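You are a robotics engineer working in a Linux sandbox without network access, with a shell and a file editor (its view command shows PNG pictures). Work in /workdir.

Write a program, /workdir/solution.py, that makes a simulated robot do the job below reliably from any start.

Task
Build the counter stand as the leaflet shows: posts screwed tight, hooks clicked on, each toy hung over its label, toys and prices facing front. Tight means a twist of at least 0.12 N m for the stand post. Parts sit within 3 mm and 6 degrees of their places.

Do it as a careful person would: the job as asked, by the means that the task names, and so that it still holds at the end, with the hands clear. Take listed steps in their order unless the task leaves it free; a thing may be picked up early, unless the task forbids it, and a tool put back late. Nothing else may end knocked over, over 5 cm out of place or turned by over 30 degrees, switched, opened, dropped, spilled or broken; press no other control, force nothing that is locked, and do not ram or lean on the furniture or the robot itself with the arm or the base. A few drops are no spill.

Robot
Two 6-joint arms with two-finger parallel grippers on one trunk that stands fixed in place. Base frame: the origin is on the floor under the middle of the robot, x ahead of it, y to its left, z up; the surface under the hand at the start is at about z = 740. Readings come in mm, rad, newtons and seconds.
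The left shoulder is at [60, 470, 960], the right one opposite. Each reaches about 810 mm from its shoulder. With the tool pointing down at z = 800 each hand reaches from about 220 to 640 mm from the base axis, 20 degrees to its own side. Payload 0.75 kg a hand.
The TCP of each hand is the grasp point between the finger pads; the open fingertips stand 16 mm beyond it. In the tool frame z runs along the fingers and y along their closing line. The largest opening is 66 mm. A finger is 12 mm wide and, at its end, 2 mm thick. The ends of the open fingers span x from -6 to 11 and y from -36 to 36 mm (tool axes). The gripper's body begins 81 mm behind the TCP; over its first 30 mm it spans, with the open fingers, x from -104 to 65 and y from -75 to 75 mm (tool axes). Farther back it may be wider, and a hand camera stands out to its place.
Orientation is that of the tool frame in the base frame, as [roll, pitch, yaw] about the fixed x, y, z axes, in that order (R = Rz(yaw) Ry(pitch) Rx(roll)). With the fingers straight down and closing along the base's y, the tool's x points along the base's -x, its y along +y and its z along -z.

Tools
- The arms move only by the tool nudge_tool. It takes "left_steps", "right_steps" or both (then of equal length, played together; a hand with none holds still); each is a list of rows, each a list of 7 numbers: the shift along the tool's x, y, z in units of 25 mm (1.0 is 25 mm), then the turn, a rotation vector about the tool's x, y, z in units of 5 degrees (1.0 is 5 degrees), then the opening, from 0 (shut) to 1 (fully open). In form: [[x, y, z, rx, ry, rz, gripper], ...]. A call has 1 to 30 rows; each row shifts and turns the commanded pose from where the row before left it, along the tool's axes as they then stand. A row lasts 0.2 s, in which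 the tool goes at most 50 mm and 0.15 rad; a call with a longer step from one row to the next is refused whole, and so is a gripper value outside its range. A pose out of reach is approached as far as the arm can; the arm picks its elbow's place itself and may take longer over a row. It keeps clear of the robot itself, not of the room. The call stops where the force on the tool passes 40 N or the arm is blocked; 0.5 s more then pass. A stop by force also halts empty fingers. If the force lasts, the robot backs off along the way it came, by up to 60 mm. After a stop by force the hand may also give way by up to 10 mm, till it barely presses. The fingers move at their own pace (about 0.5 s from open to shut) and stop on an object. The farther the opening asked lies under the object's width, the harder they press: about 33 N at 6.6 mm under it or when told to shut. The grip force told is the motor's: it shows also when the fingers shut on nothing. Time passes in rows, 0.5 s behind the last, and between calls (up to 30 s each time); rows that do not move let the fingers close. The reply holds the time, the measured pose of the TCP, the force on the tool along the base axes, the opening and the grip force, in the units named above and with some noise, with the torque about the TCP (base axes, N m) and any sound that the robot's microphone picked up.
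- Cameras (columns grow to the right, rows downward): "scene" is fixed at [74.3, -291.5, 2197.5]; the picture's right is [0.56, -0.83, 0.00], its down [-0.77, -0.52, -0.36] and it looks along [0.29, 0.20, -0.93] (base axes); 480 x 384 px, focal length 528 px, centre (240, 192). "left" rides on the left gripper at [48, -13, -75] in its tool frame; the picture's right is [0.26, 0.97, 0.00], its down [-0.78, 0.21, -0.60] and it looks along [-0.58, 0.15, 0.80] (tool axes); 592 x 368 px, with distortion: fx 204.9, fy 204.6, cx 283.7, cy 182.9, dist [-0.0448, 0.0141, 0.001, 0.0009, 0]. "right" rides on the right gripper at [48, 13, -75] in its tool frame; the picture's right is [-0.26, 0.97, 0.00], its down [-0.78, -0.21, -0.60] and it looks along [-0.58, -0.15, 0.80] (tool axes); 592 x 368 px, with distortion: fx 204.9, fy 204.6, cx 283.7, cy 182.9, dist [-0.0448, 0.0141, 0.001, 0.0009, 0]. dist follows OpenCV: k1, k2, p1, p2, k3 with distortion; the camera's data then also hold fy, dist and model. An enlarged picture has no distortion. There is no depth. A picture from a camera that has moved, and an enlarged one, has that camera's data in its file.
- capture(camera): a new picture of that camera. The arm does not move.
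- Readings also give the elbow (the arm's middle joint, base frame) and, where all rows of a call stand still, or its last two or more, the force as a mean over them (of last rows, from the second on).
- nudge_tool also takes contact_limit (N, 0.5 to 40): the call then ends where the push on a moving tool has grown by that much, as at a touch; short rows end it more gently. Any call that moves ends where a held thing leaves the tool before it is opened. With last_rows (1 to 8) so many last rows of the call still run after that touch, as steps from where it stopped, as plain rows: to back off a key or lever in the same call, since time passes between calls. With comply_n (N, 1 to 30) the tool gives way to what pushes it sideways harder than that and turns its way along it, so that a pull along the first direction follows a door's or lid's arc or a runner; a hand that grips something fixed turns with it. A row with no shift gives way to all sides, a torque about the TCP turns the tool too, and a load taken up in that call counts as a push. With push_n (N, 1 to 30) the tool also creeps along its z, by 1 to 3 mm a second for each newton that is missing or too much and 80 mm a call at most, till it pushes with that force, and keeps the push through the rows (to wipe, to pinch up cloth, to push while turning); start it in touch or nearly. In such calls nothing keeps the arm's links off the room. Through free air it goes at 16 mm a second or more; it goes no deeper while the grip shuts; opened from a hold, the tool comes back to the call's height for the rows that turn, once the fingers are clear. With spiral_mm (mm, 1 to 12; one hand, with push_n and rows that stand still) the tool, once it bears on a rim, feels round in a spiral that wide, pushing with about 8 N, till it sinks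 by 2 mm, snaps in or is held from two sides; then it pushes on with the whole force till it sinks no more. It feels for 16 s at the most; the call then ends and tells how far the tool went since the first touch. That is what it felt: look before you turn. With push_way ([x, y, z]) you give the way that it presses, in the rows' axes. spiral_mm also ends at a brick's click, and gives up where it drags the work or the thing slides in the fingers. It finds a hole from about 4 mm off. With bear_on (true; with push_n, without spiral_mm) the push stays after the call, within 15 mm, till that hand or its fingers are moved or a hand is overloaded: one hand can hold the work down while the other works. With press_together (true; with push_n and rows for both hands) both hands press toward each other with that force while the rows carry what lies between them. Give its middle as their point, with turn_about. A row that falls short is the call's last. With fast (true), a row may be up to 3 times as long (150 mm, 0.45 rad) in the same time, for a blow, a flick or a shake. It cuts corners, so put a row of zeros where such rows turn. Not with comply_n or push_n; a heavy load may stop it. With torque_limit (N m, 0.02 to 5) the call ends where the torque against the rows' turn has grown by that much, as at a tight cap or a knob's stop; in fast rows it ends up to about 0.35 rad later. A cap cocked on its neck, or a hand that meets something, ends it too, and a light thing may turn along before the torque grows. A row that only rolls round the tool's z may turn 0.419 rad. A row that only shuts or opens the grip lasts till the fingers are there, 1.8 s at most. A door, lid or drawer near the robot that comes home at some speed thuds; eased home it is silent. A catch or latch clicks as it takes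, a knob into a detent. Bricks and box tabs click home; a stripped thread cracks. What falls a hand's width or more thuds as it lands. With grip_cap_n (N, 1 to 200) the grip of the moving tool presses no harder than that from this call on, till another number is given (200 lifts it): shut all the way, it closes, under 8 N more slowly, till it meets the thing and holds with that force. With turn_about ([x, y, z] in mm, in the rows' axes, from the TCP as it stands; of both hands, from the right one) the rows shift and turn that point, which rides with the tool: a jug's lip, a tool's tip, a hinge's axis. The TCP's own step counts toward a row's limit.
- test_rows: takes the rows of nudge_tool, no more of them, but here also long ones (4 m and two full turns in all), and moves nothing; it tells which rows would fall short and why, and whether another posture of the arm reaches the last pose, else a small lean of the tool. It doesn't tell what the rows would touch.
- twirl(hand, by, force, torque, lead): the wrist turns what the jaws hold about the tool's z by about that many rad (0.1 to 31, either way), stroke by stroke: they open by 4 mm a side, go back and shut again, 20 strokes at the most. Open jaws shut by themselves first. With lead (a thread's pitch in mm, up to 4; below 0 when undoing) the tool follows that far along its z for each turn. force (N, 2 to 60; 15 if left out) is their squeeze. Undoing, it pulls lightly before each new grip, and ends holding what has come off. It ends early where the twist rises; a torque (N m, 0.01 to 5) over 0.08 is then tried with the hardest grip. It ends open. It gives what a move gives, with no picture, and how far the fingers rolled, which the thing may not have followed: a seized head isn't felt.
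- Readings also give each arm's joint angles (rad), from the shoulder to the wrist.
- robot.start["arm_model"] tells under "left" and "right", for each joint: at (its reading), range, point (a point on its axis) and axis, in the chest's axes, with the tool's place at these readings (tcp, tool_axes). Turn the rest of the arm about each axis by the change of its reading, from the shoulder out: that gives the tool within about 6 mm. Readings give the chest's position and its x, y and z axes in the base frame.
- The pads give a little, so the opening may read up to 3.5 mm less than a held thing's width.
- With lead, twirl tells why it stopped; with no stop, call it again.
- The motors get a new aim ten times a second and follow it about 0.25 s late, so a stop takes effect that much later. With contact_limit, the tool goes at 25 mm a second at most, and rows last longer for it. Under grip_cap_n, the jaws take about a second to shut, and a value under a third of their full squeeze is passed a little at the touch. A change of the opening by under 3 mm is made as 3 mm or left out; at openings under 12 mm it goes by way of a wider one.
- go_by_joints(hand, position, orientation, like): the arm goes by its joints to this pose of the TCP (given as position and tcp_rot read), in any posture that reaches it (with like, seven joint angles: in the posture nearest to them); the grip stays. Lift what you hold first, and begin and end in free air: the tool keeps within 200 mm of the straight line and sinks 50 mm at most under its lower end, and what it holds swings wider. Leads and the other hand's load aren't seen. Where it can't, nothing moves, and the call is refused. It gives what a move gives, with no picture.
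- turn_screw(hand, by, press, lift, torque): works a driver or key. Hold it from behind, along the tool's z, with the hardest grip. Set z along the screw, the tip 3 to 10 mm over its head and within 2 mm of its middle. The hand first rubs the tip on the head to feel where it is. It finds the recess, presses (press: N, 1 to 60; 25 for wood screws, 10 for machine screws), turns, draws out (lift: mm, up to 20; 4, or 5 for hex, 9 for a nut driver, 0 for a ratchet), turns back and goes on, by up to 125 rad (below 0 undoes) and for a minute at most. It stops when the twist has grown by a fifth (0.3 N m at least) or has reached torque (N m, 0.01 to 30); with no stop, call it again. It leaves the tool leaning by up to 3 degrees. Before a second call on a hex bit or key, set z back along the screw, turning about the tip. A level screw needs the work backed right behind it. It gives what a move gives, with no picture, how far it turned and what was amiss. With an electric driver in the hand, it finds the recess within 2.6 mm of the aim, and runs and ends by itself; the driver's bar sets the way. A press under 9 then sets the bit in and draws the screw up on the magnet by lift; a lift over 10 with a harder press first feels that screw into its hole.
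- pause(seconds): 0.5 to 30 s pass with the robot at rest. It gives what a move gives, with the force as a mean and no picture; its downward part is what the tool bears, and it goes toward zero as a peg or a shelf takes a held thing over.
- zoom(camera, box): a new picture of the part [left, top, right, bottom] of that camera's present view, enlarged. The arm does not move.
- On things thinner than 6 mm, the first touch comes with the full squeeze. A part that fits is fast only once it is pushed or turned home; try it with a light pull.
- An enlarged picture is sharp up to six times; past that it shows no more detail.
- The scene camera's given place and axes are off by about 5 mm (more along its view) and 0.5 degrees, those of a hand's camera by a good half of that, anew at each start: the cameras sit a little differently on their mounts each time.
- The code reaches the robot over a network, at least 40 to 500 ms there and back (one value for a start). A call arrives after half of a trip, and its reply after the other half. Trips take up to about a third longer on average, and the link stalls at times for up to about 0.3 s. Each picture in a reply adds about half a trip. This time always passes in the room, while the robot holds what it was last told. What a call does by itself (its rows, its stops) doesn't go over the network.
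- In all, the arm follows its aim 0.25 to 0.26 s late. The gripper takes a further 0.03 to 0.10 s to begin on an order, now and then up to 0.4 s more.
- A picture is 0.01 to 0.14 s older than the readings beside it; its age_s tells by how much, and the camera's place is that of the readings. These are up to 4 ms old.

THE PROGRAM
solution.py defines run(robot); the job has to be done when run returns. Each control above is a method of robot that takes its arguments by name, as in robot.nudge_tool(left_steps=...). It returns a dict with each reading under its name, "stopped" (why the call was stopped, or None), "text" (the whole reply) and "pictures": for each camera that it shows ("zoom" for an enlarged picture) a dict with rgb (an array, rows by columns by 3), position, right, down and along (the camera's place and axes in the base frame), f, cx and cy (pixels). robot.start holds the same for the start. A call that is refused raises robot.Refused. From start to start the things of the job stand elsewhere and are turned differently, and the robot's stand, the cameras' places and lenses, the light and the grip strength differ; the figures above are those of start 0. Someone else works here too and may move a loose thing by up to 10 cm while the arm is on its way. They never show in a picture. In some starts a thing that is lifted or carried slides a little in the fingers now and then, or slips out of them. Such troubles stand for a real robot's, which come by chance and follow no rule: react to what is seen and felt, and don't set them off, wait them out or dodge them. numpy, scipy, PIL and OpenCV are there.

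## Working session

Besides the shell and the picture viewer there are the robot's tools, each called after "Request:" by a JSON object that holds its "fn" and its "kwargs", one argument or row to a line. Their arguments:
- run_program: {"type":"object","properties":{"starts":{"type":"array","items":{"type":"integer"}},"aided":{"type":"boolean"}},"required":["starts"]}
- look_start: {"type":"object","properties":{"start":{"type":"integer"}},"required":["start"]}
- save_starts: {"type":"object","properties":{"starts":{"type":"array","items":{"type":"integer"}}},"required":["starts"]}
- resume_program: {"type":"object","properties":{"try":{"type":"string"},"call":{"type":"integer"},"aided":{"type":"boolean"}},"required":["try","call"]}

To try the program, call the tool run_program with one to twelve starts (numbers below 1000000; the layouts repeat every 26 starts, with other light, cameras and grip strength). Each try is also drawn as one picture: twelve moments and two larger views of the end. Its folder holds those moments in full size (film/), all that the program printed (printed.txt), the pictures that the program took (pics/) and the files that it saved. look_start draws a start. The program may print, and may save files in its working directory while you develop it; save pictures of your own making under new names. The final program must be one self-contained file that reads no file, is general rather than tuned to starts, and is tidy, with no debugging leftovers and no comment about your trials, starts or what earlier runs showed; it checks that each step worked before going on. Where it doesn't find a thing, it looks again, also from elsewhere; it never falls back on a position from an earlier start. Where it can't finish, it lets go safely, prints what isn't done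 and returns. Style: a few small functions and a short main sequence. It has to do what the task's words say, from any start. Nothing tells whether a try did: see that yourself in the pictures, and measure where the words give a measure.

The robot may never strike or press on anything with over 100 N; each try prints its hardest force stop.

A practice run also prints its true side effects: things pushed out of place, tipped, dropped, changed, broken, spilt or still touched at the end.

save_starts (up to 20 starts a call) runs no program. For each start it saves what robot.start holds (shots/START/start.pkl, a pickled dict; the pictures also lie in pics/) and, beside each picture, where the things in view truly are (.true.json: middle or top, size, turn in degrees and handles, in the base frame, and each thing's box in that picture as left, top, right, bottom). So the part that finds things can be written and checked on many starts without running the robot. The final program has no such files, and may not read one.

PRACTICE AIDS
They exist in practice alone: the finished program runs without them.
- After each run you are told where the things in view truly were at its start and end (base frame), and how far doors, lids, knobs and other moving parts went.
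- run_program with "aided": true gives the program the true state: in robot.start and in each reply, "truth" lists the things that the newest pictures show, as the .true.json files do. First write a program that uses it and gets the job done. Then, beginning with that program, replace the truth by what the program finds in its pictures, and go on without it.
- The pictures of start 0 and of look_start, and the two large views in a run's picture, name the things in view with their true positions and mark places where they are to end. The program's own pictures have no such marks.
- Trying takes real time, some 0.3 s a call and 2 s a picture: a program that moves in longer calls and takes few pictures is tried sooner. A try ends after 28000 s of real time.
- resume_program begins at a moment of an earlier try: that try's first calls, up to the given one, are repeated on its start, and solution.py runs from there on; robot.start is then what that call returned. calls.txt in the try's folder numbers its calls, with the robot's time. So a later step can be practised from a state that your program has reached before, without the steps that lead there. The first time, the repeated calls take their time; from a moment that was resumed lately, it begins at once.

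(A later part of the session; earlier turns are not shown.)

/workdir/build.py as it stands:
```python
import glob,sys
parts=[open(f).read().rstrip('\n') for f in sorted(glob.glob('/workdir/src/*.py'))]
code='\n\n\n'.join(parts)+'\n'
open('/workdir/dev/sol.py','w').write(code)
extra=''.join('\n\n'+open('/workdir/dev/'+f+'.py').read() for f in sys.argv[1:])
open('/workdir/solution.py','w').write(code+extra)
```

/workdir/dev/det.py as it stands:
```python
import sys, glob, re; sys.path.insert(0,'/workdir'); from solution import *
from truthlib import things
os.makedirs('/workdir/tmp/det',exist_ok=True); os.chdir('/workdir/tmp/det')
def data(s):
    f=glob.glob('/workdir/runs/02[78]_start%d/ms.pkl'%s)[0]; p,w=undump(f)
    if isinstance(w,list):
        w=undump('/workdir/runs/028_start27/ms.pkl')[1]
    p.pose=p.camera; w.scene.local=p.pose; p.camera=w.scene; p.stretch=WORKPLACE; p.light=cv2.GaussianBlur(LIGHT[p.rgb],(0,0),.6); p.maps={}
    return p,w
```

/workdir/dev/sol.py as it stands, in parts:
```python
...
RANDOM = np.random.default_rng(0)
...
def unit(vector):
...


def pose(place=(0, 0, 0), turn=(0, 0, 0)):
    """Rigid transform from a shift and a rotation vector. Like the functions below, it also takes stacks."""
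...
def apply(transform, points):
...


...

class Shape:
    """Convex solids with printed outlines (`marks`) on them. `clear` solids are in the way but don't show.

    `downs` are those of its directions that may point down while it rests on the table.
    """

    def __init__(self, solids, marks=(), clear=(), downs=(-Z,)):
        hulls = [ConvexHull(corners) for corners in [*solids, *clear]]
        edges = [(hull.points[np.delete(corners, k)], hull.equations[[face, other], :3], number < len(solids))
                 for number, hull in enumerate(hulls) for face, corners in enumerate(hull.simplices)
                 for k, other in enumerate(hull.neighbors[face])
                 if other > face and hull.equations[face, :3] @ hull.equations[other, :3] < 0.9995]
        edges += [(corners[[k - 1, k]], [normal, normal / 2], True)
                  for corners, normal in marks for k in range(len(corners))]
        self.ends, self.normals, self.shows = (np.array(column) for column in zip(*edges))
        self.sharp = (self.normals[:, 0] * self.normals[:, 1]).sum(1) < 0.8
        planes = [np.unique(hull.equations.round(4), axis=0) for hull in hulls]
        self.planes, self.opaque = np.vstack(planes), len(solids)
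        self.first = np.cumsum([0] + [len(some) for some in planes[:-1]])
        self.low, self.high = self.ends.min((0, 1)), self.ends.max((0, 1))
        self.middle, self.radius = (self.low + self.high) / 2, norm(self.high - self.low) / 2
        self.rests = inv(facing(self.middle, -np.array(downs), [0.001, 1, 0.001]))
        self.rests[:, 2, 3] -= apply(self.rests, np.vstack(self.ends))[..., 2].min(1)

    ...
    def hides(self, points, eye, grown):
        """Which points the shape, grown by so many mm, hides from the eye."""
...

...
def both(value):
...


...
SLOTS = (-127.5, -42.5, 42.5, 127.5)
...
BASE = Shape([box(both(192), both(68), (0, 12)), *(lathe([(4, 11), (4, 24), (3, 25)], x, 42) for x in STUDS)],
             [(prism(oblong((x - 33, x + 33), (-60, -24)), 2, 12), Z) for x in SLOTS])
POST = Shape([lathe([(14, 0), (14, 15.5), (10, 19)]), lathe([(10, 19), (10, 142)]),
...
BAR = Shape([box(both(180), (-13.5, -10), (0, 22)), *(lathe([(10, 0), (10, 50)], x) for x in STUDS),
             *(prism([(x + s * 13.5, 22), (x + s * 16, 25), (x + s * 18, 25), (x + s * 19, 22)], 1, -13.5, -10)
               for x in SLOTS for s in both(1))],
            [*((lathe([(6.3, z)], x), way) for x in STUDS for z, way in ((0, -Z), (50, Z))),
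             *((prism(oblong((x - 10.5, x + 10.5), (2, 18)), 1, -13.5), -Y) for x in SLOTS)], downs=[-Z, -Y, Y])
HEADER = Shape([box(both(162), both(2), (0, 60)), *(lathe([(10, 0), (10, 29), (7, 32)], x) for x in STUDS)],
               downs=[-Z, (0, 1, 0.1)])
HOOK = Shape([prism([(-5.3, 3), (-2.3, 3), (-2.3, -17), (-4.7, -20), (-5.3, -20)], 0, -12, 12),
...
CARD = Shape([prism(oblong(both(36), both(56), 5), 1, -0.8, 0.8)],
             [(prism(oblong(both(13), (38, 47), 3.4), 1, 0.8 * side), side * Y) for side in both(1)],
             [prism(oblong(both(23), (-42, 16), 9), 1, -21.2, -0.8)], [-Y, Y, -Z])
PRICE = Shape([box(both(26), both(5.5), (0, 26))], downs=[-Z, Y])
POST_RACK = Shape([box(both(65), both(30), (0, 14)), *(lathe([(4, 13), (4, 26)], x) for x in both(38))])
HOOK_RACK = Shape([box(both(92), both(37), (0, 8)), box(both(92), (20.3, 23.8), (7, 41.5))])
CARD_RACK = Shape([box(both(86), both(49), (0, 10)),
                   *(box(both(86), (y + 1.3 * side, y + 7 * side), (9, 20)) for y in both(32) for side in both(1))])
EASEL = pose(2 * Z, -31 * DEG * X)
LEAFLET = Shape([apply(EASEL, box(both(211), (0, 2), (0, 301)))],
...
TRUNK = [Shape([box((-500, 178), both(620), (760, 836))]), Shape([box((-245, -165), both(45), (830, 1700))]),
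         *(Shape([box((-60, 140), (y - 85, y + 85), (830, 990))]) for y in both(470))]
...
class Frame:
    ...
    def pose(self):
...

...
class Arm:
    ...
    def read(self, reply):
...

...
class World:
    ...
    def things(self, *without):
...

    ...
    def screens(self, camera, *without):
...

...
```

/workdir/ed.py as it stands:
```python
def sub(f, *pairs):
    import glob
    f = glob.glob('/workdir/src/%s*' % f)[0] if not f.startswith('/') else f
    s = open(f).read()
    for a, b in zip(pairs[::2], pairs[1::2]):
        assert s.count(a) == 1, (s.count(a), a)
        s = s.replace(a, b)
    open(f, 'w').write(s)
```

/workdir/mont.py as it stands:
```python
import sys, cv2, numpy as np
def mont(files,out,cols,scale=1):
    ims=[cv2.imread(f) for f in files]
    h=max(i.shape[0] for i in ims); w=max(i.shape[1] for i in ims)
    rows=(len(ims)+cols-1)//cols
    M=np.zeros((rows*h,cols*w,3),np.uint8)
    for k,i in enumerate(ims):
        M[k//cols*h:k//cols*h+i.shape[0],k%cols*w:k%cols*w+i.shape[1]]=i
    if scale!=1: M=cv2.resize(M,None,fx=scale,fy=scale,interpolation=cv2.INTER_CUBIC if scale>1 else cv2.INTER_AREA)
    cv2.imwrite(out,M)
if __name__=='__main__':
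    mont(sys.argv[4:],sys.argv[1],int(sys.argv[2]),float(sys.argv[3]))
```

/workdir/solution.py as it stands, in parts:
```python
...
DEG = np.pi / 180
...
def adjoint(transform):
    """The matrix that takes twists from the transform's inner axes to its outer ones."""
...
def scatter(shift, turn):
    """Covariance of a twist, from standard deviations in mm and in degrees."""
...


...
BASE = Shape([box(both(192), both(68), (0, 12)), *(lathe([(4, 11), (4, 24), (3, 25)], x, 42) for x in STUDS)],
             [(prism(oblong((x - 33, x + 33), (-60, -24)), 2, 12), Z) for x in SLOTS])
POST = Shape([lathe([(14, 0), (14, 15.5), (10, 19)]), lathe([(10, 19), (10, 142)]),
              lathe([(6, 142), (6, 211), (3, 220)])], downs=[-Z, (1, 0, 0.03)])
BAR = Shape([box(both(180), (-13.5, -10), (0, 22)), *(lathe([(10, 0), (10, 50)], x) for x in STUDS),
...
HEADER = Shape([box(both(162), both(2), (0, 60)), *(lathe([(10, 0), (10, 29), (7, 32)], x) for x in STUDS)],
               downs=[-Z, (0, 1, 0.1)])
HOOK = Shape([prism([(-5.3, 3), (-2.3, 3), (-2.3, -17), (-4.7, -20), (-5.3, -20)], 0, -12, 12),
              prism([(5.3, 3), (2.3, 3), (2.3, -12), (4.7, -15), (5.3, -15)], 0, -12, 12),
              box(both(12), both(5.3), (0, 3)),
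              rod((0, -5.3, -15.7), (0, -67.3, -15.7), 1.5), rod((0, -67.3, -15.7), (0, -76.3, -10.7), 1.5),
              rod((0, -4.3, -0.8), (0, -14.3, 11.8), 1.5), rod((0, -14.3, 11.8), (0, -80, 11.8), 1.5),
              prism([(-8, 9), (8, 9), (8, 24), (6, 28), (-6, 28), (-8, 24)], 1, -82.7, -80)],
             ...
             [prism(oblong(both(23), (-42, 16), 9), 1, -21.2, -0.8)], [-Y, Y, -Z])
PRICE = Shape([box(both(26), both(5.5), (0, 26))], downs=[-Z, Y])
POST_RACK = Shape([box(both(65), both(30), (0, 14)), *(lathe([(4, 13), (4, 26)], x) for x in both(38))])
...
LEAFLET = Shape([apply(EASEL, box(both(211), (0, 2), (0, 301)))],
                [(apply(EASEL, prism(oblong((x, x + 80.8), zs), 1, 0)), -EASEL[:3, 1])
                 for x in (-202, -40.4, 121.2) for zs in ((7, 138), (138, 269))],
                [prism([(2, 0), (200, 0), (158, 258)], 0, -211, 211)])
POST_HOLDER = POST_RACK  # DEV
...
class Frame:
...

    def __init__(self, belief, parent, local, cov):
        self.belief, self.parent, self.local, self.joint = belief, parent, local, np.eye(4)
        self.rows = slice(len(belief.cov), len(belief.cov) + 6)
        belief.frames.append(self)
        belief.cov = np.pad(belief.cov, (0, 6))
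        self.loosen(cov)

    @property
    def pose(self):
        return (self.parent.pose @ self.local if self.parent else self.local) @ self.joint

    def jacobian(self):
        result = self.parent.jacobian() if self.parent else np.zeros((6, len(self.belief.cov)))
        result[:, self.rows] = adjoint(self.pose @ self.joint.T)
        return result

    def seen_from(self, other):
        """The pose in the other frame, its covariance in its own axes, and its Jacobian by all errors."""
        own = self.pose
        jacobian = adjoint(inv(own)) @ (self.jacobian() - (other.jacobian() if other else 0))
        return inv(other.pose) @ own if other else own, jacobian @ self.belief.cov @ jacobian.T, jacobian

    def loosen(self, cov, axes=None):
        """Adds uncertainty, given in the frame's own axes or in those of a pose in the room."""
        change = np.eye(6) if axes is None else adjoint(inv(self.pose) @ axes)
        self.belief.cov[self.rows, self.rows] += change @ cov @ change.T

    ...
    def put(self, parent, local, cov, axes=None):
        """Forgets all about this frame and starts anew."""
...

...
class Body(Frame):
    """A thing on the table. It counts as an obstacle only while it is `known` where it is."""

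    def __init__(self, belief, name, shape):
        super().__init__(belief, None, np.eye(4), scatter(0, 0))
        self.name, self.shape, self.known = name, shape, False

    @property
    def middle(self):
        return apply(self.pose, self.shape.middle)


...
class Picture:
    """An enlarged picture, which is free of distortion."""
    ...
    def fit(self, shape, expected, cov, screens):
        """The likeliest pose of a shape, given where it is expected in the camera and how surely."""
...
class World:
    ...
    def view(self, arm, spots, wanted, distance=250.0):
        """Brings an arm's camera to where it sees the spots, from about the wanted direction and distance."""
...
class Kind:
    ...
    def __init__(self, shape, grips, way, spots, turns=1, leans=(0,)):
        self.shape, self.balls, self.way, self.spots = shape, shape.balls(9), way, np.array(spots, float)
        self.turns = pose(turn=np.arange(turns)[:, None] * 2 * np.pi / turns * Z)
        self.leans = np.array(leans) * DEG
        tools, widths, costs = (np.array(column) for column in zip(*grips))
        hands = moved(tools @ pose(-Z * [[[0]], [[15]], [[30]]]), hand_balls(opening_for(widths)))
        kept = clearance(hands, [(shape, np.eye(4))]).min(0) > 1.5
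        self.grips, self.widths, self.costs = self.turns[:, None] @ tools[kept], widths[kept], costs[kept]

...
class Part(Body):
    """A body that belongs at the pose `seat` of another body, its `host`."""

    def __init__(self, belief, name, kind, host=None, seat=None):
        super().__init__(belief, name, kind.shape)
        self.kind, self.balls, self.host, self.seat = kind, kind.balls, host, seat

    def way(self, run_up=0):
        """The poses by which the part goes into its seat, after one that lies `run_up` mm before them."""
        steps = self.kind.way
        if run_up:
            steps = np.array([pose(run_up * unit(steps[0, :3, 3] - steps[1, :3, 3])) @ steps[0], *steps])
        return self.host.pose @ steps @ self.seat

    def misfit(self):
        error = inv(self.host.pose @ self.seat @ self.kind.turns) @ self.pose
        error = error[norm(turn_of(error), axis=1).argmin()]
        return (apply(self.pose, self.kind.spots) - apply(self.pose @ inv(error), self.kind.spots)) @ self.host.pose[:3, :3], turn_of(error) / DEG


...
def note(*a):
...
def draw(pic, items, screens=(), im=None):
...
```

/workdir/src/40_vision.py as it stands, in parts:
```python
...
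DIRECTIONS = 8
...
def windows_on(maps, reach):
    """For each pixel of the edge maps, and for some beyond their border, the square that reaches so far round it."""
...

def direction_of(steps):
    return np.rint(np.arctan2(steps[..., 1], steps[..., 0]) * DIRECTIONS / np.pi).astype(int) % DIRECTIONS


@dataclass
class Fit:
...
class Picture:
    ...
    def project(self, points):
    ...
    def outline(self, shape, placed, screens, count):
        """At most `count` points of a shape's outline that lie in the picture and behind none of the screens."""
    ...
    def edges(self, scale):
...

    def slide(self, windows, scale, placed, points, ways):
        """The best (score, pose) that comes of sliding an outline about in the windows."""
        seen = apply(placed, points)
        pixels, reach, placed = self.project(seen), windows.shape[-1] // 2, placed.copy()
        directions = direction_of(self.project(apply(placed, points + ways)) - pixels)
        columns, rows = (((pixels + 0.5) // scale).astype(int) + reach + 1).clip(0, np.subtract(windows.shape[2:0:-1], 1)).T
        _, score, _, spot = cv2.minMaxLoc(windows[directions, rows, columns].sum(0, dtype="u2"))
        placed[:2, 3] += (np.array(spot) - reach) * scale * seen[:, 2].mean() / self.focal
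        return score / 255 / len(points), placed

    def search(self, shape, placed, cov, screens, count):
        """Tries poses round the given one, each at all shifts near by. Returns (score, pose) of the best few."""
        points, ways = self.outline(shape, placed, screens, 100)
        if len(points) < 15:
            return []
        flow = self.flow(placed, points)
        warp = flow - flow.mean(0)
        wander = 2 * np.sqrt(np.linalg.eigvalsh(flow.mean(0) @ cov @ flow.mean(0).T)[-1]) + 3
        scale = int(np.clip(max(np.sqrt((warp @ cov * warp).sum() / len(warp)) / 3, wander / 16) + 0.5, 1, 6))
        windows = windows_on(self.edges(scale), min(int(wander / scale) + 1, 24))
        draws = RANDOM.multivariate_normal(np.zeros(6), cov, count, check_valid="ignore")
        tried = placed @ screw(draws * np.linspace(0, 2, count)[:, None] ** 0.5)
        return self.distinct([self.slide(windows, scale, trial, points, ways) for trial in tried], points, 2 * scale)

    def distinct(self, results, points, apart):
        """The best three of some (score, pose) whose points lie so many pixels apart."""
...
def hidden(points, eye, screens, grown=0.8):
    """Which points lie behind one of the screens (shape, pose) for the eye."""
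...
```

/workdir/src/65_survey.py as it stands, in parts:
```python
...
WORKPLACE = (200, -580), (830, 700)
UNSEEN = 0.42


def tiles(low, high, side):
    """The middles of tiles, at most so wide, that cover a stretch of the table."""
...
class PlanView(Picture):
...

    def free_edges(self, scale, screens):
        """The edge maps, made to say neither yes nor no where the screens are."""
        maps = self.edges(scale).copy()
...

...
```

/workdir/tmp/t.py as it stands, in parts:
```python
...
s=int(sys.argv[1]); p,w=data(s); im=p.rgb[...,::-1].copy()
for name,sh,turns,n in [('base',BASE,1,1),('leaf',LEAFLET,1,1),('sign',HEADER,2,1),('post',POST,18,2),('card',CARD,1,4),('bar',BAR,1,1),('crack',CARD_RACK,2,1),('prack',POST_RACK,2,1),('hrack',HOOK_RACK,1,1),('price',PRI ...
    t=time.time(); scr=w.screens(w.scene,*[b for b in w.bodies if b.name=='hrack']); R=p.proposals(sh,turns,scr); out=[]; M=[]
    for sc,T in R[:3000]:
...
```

View /workdir/tmp/a.png

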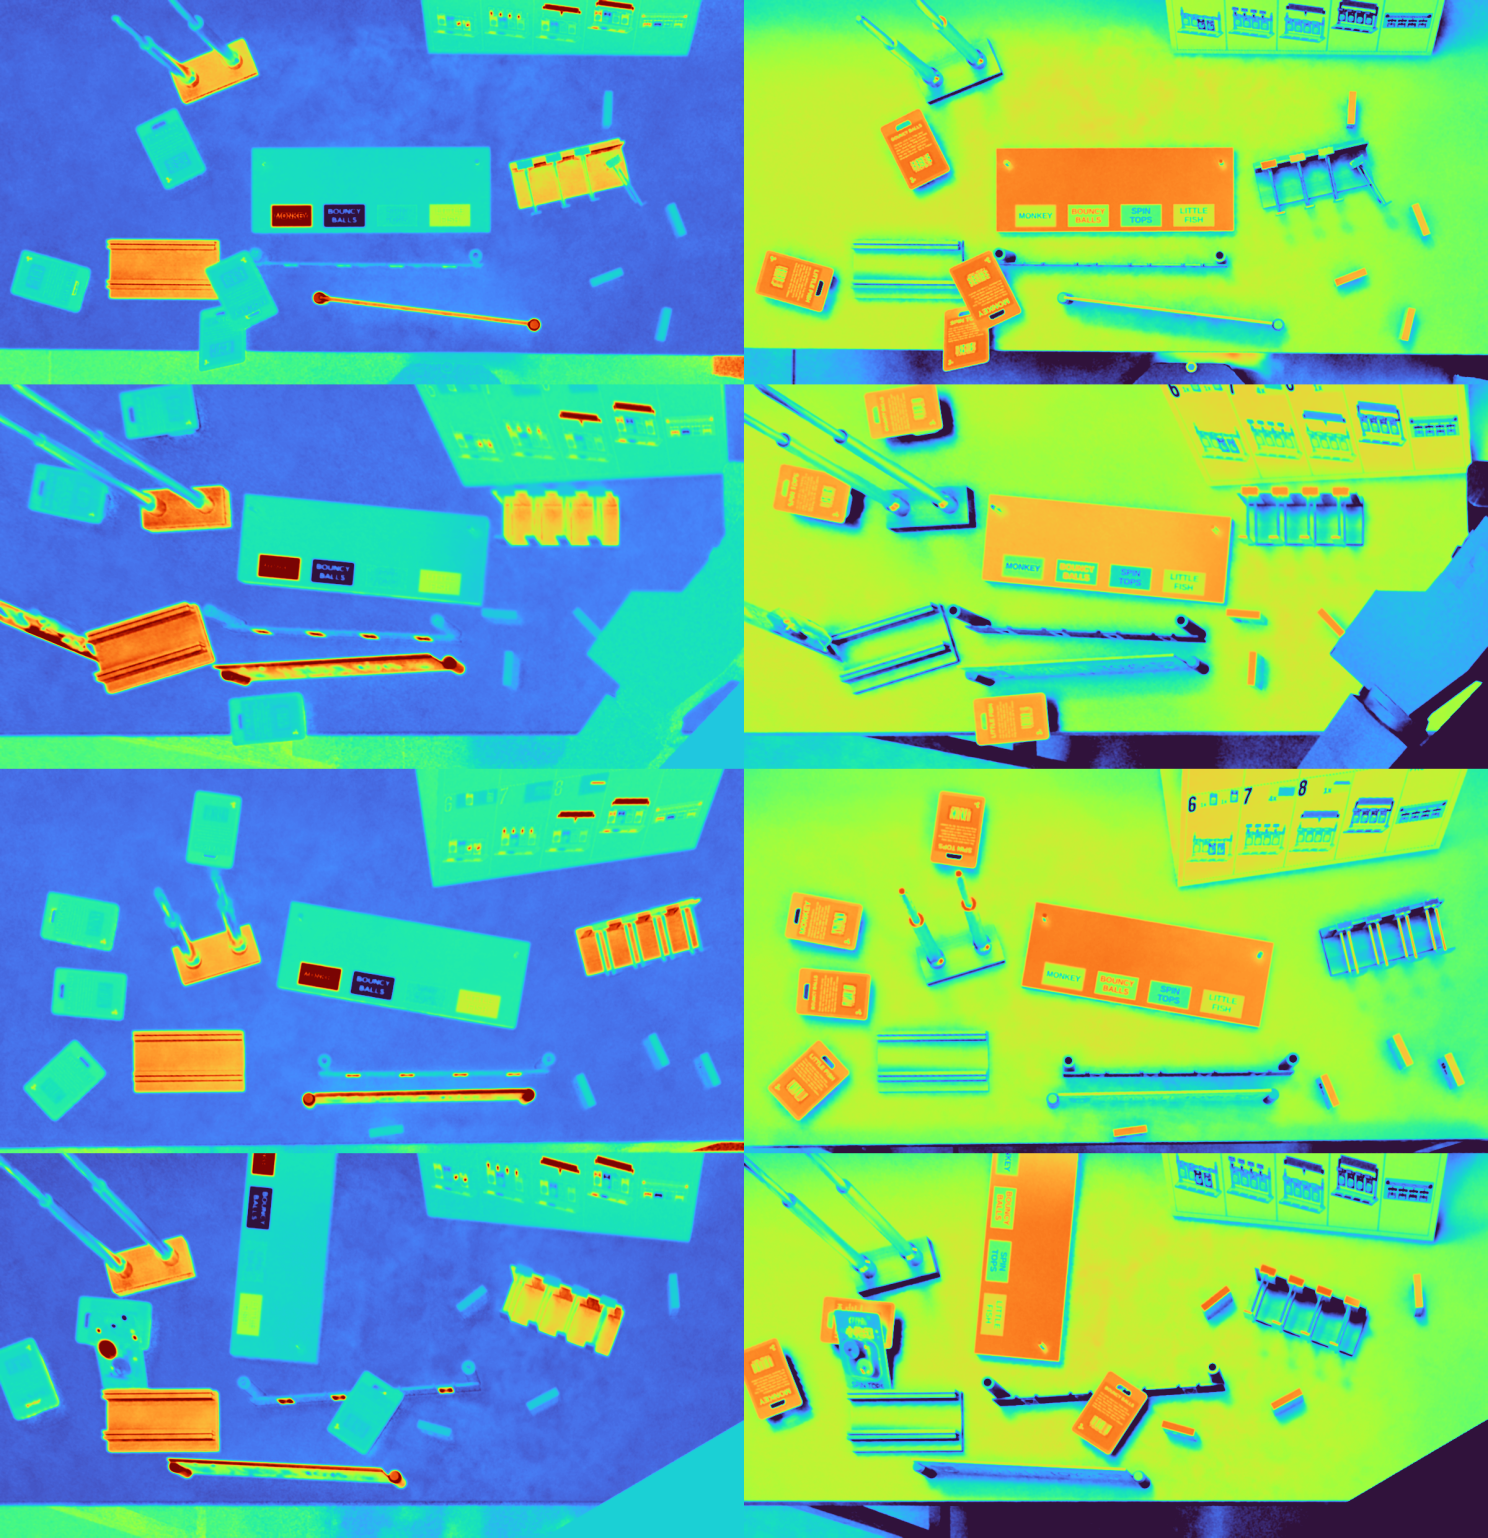

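```bash
cd /workdir && python - <<'E'
from ed import sub
s=open('src/40_vision.py').read()
a=s.index("    def slide("); b=s.index("    def search(")
s=s[:a]+'''    def directions(self, placed, points, ways):
        x, y = (self.project(apply(placed, points + ways)) - self.project(apply(placed, points))).T
        return np.rint(np.arctan2(y, x) * DIRECTIONS / np.pi).astype(int) % DIRECTIONS

    def slide(self, windows, scale, placed, *probes):
        """The best (score, pose) that comes of sliding a body about; each probe is some of its points and their maps."""
        scores, reach, placed = 1.0, windows.shape[-1] // 2, placed.copy()
        for points, maps in probes:
            cells = ((self.project(apply(placed, points)) + 0.5) // scale).astype(int) + reach + 1
            columns, rows = cells.clip(0, np.subtract(windows.shape[2:0:-1], 1)).T
            scores *= windows[maps, rows, columns].sum(0, dtype="u2") / np.float32(255 * len(points) + 1)
        _, score, _, spot = cv2.minMaxLoc(scores)
        placed[:2, 3] += (np.array(spot) - reach) * scale * apply(placed, probes[0][0])[:, 2].mean() / self.focal
        return score, placed

'''+s[b:]
a=s.index("def direction_of("); b=s.index("@dataclass")
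s=s[:a]+s[b:]
open('src/40_vision.py','w').write(s)
sub('40','''        return self.distinct([self.slide(windows, scale, trial, points, ways) for trial in tried], points, 2 * scale)''',
'''        results = [self.slide(windows, scale, trial, (points, self.directions(trial, points, ways))) for trial in tried]
        return self.distinct(results, points, 2 * scale)''')
sub('20','''while it rests on the table.
''','''while it rests on the table, and `tint` is the range
    in which its colour differs from the table's.
''','downs=(-Z,)):','downs=(-Z,), tint=PALE):','''        self.rests = inv(''','''        self.tint, self.rests = tint, inv(''','''class Shape:''','''PALE, WARM, ANY = (0.09, 0.58), (0.55, 9), (0.15, 9)


class Shape:''',
'downs=[-Z, (0, 1, 0.1)])','downs=[-Z, (0, 1, 0.1)], tint=WARM)','[-Y, Y, -Z])','[-Y, Y, -Z], ANY)',
'for x in both(38))])','for x in both(38))],\n                  tint=WARM)','(7, 41.5))])','(7, 41.5))], tint=WARM)','for side in both(1))])\nEASEL','for side in both(1))],\n                  tint=WARM)\nEASEL',
'''2, 12), Z) for x in SLOTS])''','''2, 12), Z) for x in SLOTS], tint=ANY)''')
s=open('src/65_survey.py').read()
a=s.index("    def free_edges(")
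s=s[:a-1]+'''        colour = np.log(cv2.GaussianBlur(self.rgb.astype("f4"), (0, 0), 0.8) + 8)
        self.blind = self.covered(world.screens(camera, *world.bodies)) | (total[..., 3] == 0)
        self.learn_colours(colour - colour.mean(2, keepdims=True))

    def learn_colours(self, chroma):
        """Takes the commonest colour for the table's, and what lies beyond the table for hidden."""
        sample = RANDOM.choice(chroma[~self.blind], 1000)
        alike = norm(sample[:, None] - sample, axis=2) < 0.05
        self.tint = np.sqrt(2) * norm(chroma - sample[alike[alike.sum(1).argmax()]].mean(0), axis=2)
        table = cv2.erode((self.tint < 0.09).astype("u1"), np.ones((7, 7)))
        self.blind |= cv2.fillConvexPoly(table, cv2.convexHull(cv2.findNonZero(table)), 1) == 0

    def covered(self, screens):
        """Which pixels the screens (shape, pose in the room) take up."""
        pixels = np.dstack(np.meshgrid(*((np.arange(n // 4) + 0.5) * n / (n // 4) - 0.5 for n in self.size)))
        points = apply(self.pose, np.insert(np.vstack(pixels) - self.centre, 2, self.focal, 1))
        mask = hidden(points, self.pose[:3, 3], screens, 4).reshape(pixels.shape[:2])
        return cv2.resize(mask.astype("f4"), self.size) > 0.4

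    def evidence(self, shape, scale, things):
        """The edge maps, and maps of what may be the shape and what not, given the things that are known."""
        low, high = shape.tint
        inside = 255 * (0.5 + np.minimum(self.tint - low, high - self.tint) / 0.08).clip(0, 1).astype("f4")
        taken = [self.covered([thing]) & (self.tint > thing[0].tint[0]) for thing in things]
        taken = np.any([self.blind, *taken], 0)
        layers = np.where(taken[..., None], np.float32([110, 230, 255]), np.dstack([inside, 255 - inside, 0 * inside]))
        layers = cv2.resize(layers, None, fx=1 / scale, fy=1 / scale, interpolation=cv2.INTER_AREA).astype("u1")
        inside, outside, _ = cv2.split(cv2.dilate(layers, np.ones((3, 3))))
        return np.r_[np.where(layers[..., 2] > 200, self.edges(scale) // 2 + 50, self.edges(scale)), [inside, outside]]

    def proposals(self, shape, turns, things):
        """(score, pose in the view) of the shape in each way that it can rest, at its best place in each tile."""
        scale, results = int(np.clip(shape.radius / 40, 2, 6)), []
        maps = self.evidence(shape, scale, things)
        for rest in shape.rests:
            corners = apply(rest, np.vstack(shape.ends))
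            side = np.clip(7 * scale * (self.focal / corners[:, 2].max() - 1), 50, 220)
            yaws = np.arange(0, 2 * np.pi / (turns if rest[2, 2] > 0.99 else 1), 2 * scale / norm(corners[:, :2], axis=1).max())
            windows = windows_on(maps, int(side / 2 / scale) + 2)
            for placed in np.vstack(inv(self.pose) @ pose(tiles(*self.stretch, side), yaws[:, None, None] * Z) @ rest):
                eye = inv(placed)[:3, 3]
                points, ways = shape.outline(eye, 130)
                beside = points + unit(np.cross(ways, points - eye)) * np.resize([-6, 1.4, 6, -1.4], (len(points), 1))
                on = shape.hides(2 * beside - eye, eye, 0)
                results.append(self.slide(windows, scale, placed, (points, self.directions(placed, points, ways)),
                                          (beside[on], -2), (beside[~on], -1)))
        return sorted(results, key=lambda result: -result[0])
'''
open('src/65_survey.py','w').write(s)
sub('/workdir/dev/det.py','''    return p,w''','''    c=np.log(cv2.GaussianBlur(p.rgb.astype("f4"), (0, 0), 0.8) + 8); p.blind=p.covered(scr or w.screens(w.scene))|(p.rgb.max(2)==0); p.learn_colours(c-c.mean(2,keepdims=True))
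    return p,w''','''    if isinstance(w,list):
''','''    scr=None
    if isinstance(w,list):
        scr=[(TRUNK[0],np.eye(4))]+w[1:]
''')
sub('/workdir/tmp/t.py',"scr=w.screens(w.scene,*[b for b in w.bodies if b.name=='hrack'])","scr=w.things()", "('card',CARD,1,4),('bar',BAR,1,1),('crack',CARD_RACK,2,1),('prack',POST_RACK,2,1),('hrack',HOOK_RACK,1,1)", "('crack',CARD_RACK,2,1),('hrack',HOOK_RACK,1,1),('prack',POST_RACK,2,1),('card',CARD,1,4),('bar',BAR,1,1)")
E
python build.py dbg x; python tmp/t.py 35
```

```text
base 2304 1.6s [0.94, 0.45, 0.39, 0.37]
leaf 5535 2.7s [0.56, 0.53, 0.41, 0.32]
sign 3906 2.8s [0.86, 0.42, 0.36, 0.35]
post 3634 3.8s [0.71, 0.68, 0.53, 0.51, 0.5]
crack 1404 1.3s [0.8, 0.41, 0.25, 0.23]
hrack 2808 2.5s [0.73, 0.28, 0.26, 0.26]
prack 1026 1.0s [0.67, 0.3, 0.29, 0.28]
card 6672 5.5s [0.97, 0.94, 0.79, 0.78, 0.78, 0.77, 0.71]
bar 7794 6.2s [0.76, 0.46, 0.44, 0.35]
price 1206 1.2s [0.94, 0.86, 0.86, 0.85, 0.61, 0.61, 0.6]
hook 5580 5.8s [0.69, 0.67, 0.54, 0.51, 0.5, 0.45, 0.43]
```

View /workdir/tmp/a.png

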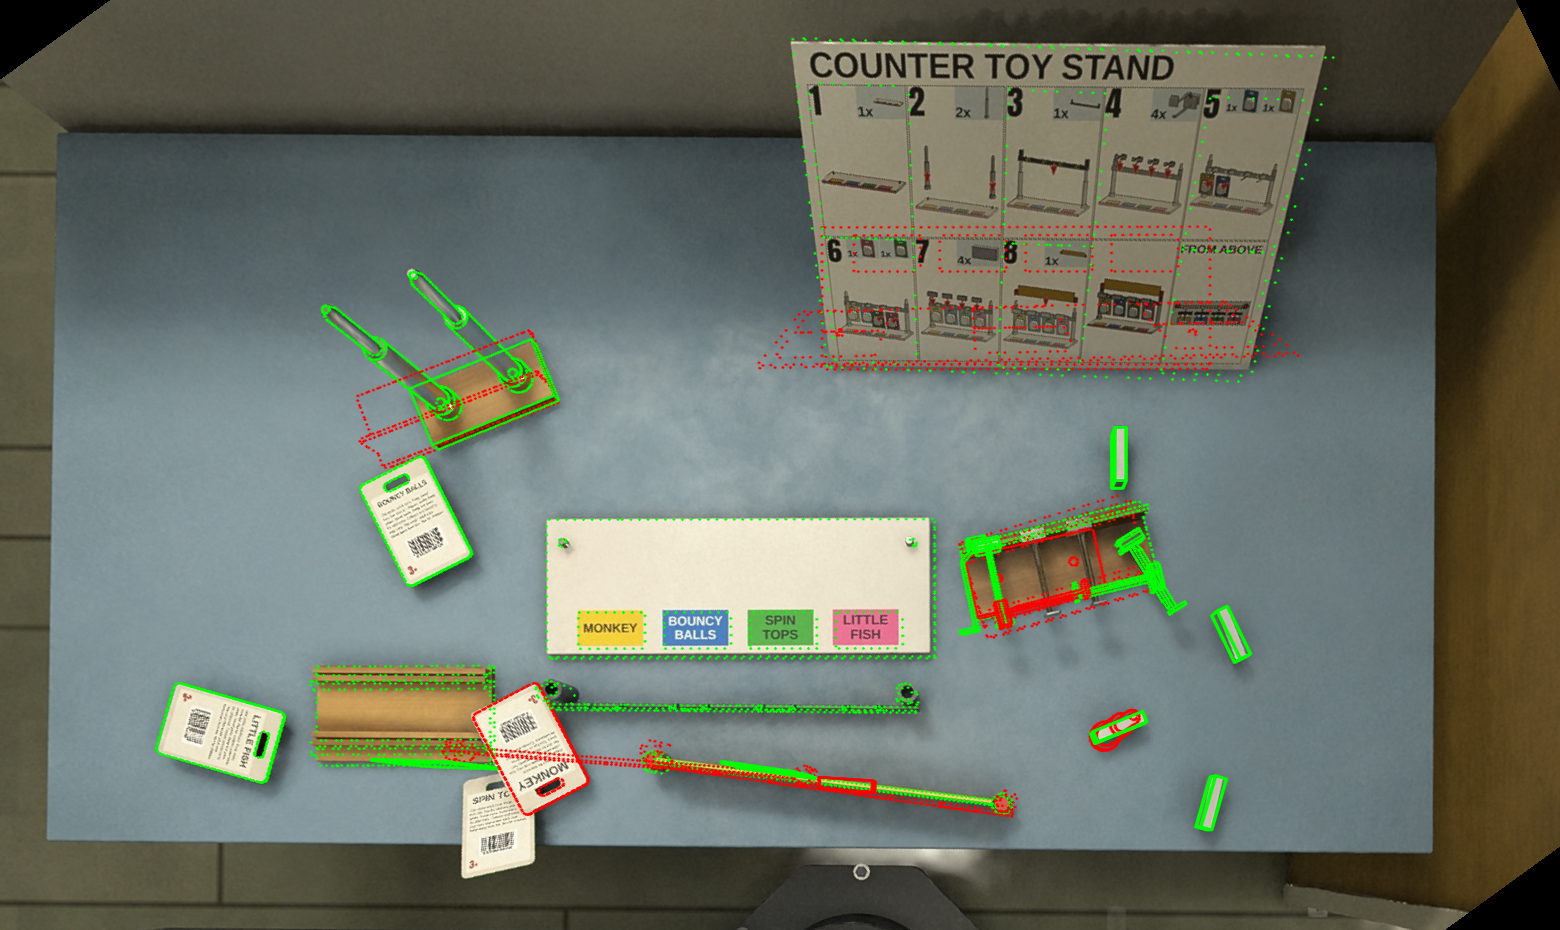

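```bash
cd /workdir && python - <<'E'
from ed import sub
s=open('src/65_survey.py').read()
a=s.index("    def evidence(")
s=s[:a]+'''    def likeness(self, shape):
        return (0.5 + np.minimum(self.tint - shape.tint[0], shape.tint[1] - self.tint) / 0.08).clip(0, 1)

    def explain(self, shape, placed):
        """Marks the pixels of a known thing, but not what of another colour lies on it."""
        covered = self.covered([(shape, placed)])
        self.taken |= covered & ((cv2.erode(covered.astype("u1"), np.ones((17, 17))) == 0) & (self.tint > 0.09)
                                 | (self.likeness(shape) > 0.9))

    def evidence(self, shape, scale):
        """The edge maps, followed by a map of what may be the shape and one of what may be something else."""
        inside = 255 * self.likeness(shape)
        layers = np.dstack([inside, 255 - inside, 0 * inside]).astype("u1")
        layers[self.taken] = 110, 230, 255
        layers = cv2.resize(layers, None, fx=1 / scale, fy=1 / scale, interpolation=cv2.INTER_AREA)
        inside, outside, _ = cv2.split(cv2.dilate(layers, np.ones((3, 3))))
        return np.r_[np.where(layers[..., 2] > 200, self.edges(scale) // 2 + 60, self.edges(scale)), [inside, outside]]

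    def rate(self, windows, scale, shape, placed):
        """(score, pose) by the edges on a shape's outline and the colours on both sides of it."""
        eye = inv(placed)[:3, 3]
        points, ways = shape.outline(eye, 130 if scale > 1 else 250)
        beside = points + unit(np.cross(ways, points - eye)) * np.resize([-6, 1.4, 6, -1.4], (len(points), 1))
        on = shape.hides(2 * beside - eye, eye, 0)
        score, placed = self.slide(windows, scale, placed, (points, self.directions(placed, points, ways)),
                                   (beside[on], -2), (beside[~on], -1))
        return score * min(0.45 + 2 * on.mean(), 1), placed

    def proposals(self, shape):
        """(score, pose in the view) of the shape in each way that it can rest, at its best place in each tile."""
        scale, results = int(np.clip(shape.radius / 40, 2, 6)), []
        maps = self.evidence(shape, scale)
        for rest in shape.rests:
            corners = apply(rest, np.vstack(shape.ends))
            side = np.clip(7 * scale * (self.focal / corners[:, 2].max() - 1), 50, 220)
            circle = 2 * np.pi / (len(shape.turns) if rest[2, 2] > 0.99 else 1)
            yaws = np.arange(0, circle, 2.5 * scale / norm(corners[:, :2], axis=1).max())
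            windows = windows_on(maps, int(side / 2 / scale) + 2)
            results += [self.rate(windows, scale, shape, placed) for placed in
                        np.vstack(inv(self.pose) @ pose(tiles(*self.stretch, side), yaws[:, None, None] * Z) @ rest)]
        return sorted(results, key=lambda result: -result[0])

    def candidates(self, body, count):
        """So many of the best proposals for a body, a few for each place, fitted to the picture."""
        places, fitted = np.zeros((0, 2)), []
        for score, placed in self.proposals(body.shape):
            place = self.project(apply(placed, body.shape.middle))
            if len(fitted) < count and score > 0.25 and (norm(places - place, axis=1) < body.shape.radius / 2).sum() < 4:
                places = np.vstack([places, place])
                for _ in range(2):
                    placed = self.fit(body.shape, placed, body.doubt(self.pose @ placed, self.pose[:3, 3]), []).pose
                fitted.append(placed)
        return fitted


def detect(world, view, bodies, least):
    """Looks in a plan view for bodies of one shape, and yields each that it has given a place."""
    shape = bodies[0].shape
    candidates = view.candidates(bodies[0], 6 + 6 * len(bodies))
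    for body in bodies if candidates else ():
        windows = windows_on(view.evidence(shape, 1), 1)
        score, placed = max((view.rate(windows, 1, shape, placed) for placed in candidates), key=lambda result: result[0])
        note('DETECT', body.name, round(score, 2))  # DEV
        if score < least:
            return
        placed, eye = view.pose @ placed, view.pose[:3, 3]
        body.put(None, placed, body.doubt(placed, eye))
        body.known = True
        yield body
        view.explain(shape, placed)
'''
open('src/65_survey.py','w').write(s)
sub('65','self.blind = self.covered','self.taken = self.covered','chroma[~self.blind]','chroma[~self.taken]','self.blind |= cv2','self.taken |= cv2','UNSEEN = 0.42\n','','self.tint = np.sqrt(2) * norm','self.tint = 1.41 * norm')
sub('/workdir/dev/det.py','p.blind','p.taken')
sub('20','tint=PALE):','tint=PALE, turns=1):','''    in which its colour differs from the table's.
''','''    in which its colour differs from the table's. In so many `turns` about its z it looks the same.
''','''        self.tint, self.rests''','''        self.turns = pose(turn=np.arange(turns)[:, None] * 2 * np.pi / turns * Z)
        self.tint, self.rests''','(1, 0, 0.03)])','(1, 0, 0.03)], turns=18)','0.1)], tint=WARM)','0.1)], tint=WARM, turns=2)','downs=[-Z, Y])','downs=[-Z, Y], turns=2)','both(38))],\n                  tint=WARM)','both(38))],\n                  tint=WARM, turns=2)','tint=WARM)\nEASEL','tint=WARM, turns=2)\nEASEL','0, -211, 211)])','0, -211, 211)], tint=ANY)')
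sub('30','''    @property
    def middle(self):
        return apply(self.pose, self.shape.middle)
''','''    @property
    def middle(self):
        return apply(self.pose, self.shape.middle)

    def doubt(self, placed, eye):
        """Covariance, in its own axes, of a pose at which the body was glimpsed resting on the table."""
        middle, slant = apply(placed, self.shape.middle), self.propped / self.shape.radius / DEG
        cov = scatter((4, 4, 0.1), (slant + 0.03, slant + 0.03, 4 / self.shape.radius / DEG))
        cov[:3, :3] += np.outer(unit(eye - middle), unit(eye - middle)) * self.propped ** 2
        change = adjoint(inv(placed) @ pose(middle))
        return change @ cov @ change.T
''','''`known` where it is."""
''','''`known` where it is."""
    propped = 0.0
''')
sub('70','''its `host`."""
''','''its `host`. It may lie `propped` up."""
    propped = 9.0
''')
E
python build.py dbg x
cat > tmp/t.py <<'E'
import sys; sys.path.insert(0,'/workdir/dev'); from det import *
import solution; Picture.fit=Picture.fit.__closure__[1].cell_contents
for s in map(int,sys.argv[1:]):
    p,w=data(s); im=p.rgb[...,::-1].copy(); out=[]; solution.note=lambda *a: out.append('%d'%(a[2]*100)); t=time.time()
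    for name,sh,n in [('base',BASE,1),('leaf',LEAFLET,1),('sign',HEADER,1),('crack',CARD_RACK,1),('hrack',HOOK_RACK,1),('prack',POST_RACK,1),('post',POST,2),('card',CARD,4),('bar',BAR,1),('price',PRICE,4),('hook',HOOK,4)]:
        bs=[Body(w.belief,name,sh) for k in range(n+1)]; out.append(name)
        for b in bs: b.propped=0 if name in('base','leaf') or 'rack' in name else 9
        for k,b in enumerate(detect(w,p,bs,0)):
            draw(p,[(sh,inv(p.pose)@b.pose,(0,255,0) if k<n else (0,0,255))],im=im) if k<n or n>1 else 0
            cv2.putText(im,out[-1],tuple(p.project(apply(inv(p.pose),b.middle)).astype(int)),0,.8,(0,255,255),2) if k<n else 0
            if k==n: out[-1]='(%s)'%out[-1]; break
    print(s,'%.0fs'%(time.time()-t),*out,flush=True); o=len(im)-930
    cv2.imwrite('/workdir/tmp/det/%02d.png'%s,im[o+250:o+920,140:1340])
E
python tmp/t.py 35 34 31 & python tmp/t.py 22 28 25; wait; python mont.py tmp/a.png 2 .7 tmp/det/{35,34,31,22,28,25}.png
```

```text
35 53s base 92 (35) leaf 59 (28) sign 92 (30) crack 76 (33) hrack 63 (26) prack 66 (28) post 64 62 (51) card 96 94 87 79 (72) bar 53 (30) price 94 91 87 84 (57) hook 64 61 55 35 (31)
22 54s base 88 (34) leaf 21 (21) sign 73 (30) crack 81 (30) hrack 48 (25) prack 63 (50) post 68 67 (37) card 85 83 50 50 (49) bar 50 (30) price 83 78 76 74 (45) hook 50 46 44 39 (34)
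28 50s base 86 (38) leaf 35 (23) sign 65 (28) crack 79 (28) hrack 61 (26) prack 42 (28) post 56 44 (37) card 68 68 69 67 (43) bar 59 (37) price 90 80 79 78 (53) hook 62 57 53 52 (36)
34 55s base 93 (32) leaf 27 (24) sign 91 (30) crack 73 (28) hrack 38 (27) prack 63 (26) post 65 61 (36) card 84 80 72 60 (36) bar 64 (36) price 81 81 80 49 (39) hook 40 33 30 28 (27)
25 51s base 48 (25) leaf 18 (18) sign 46 (26) crack 37 (28) hrack 34 (32) prack 64 (27) post 47 30 (30) card 57 56 55 40 (40) bar 27 (22) price 85 83 74 62 (40) hook 55 35 34 32 (27)
31 53s base 90 (31) leaf 24 (24) sign 80 (28) crack 78 (28) hrack 53 (31) prack 51 (28) post 69 47 (40) card 81 81 62 56 (42) bar 64 (39) price 91 74 52 48 (42) hook 34 34 33 33 (28)
```

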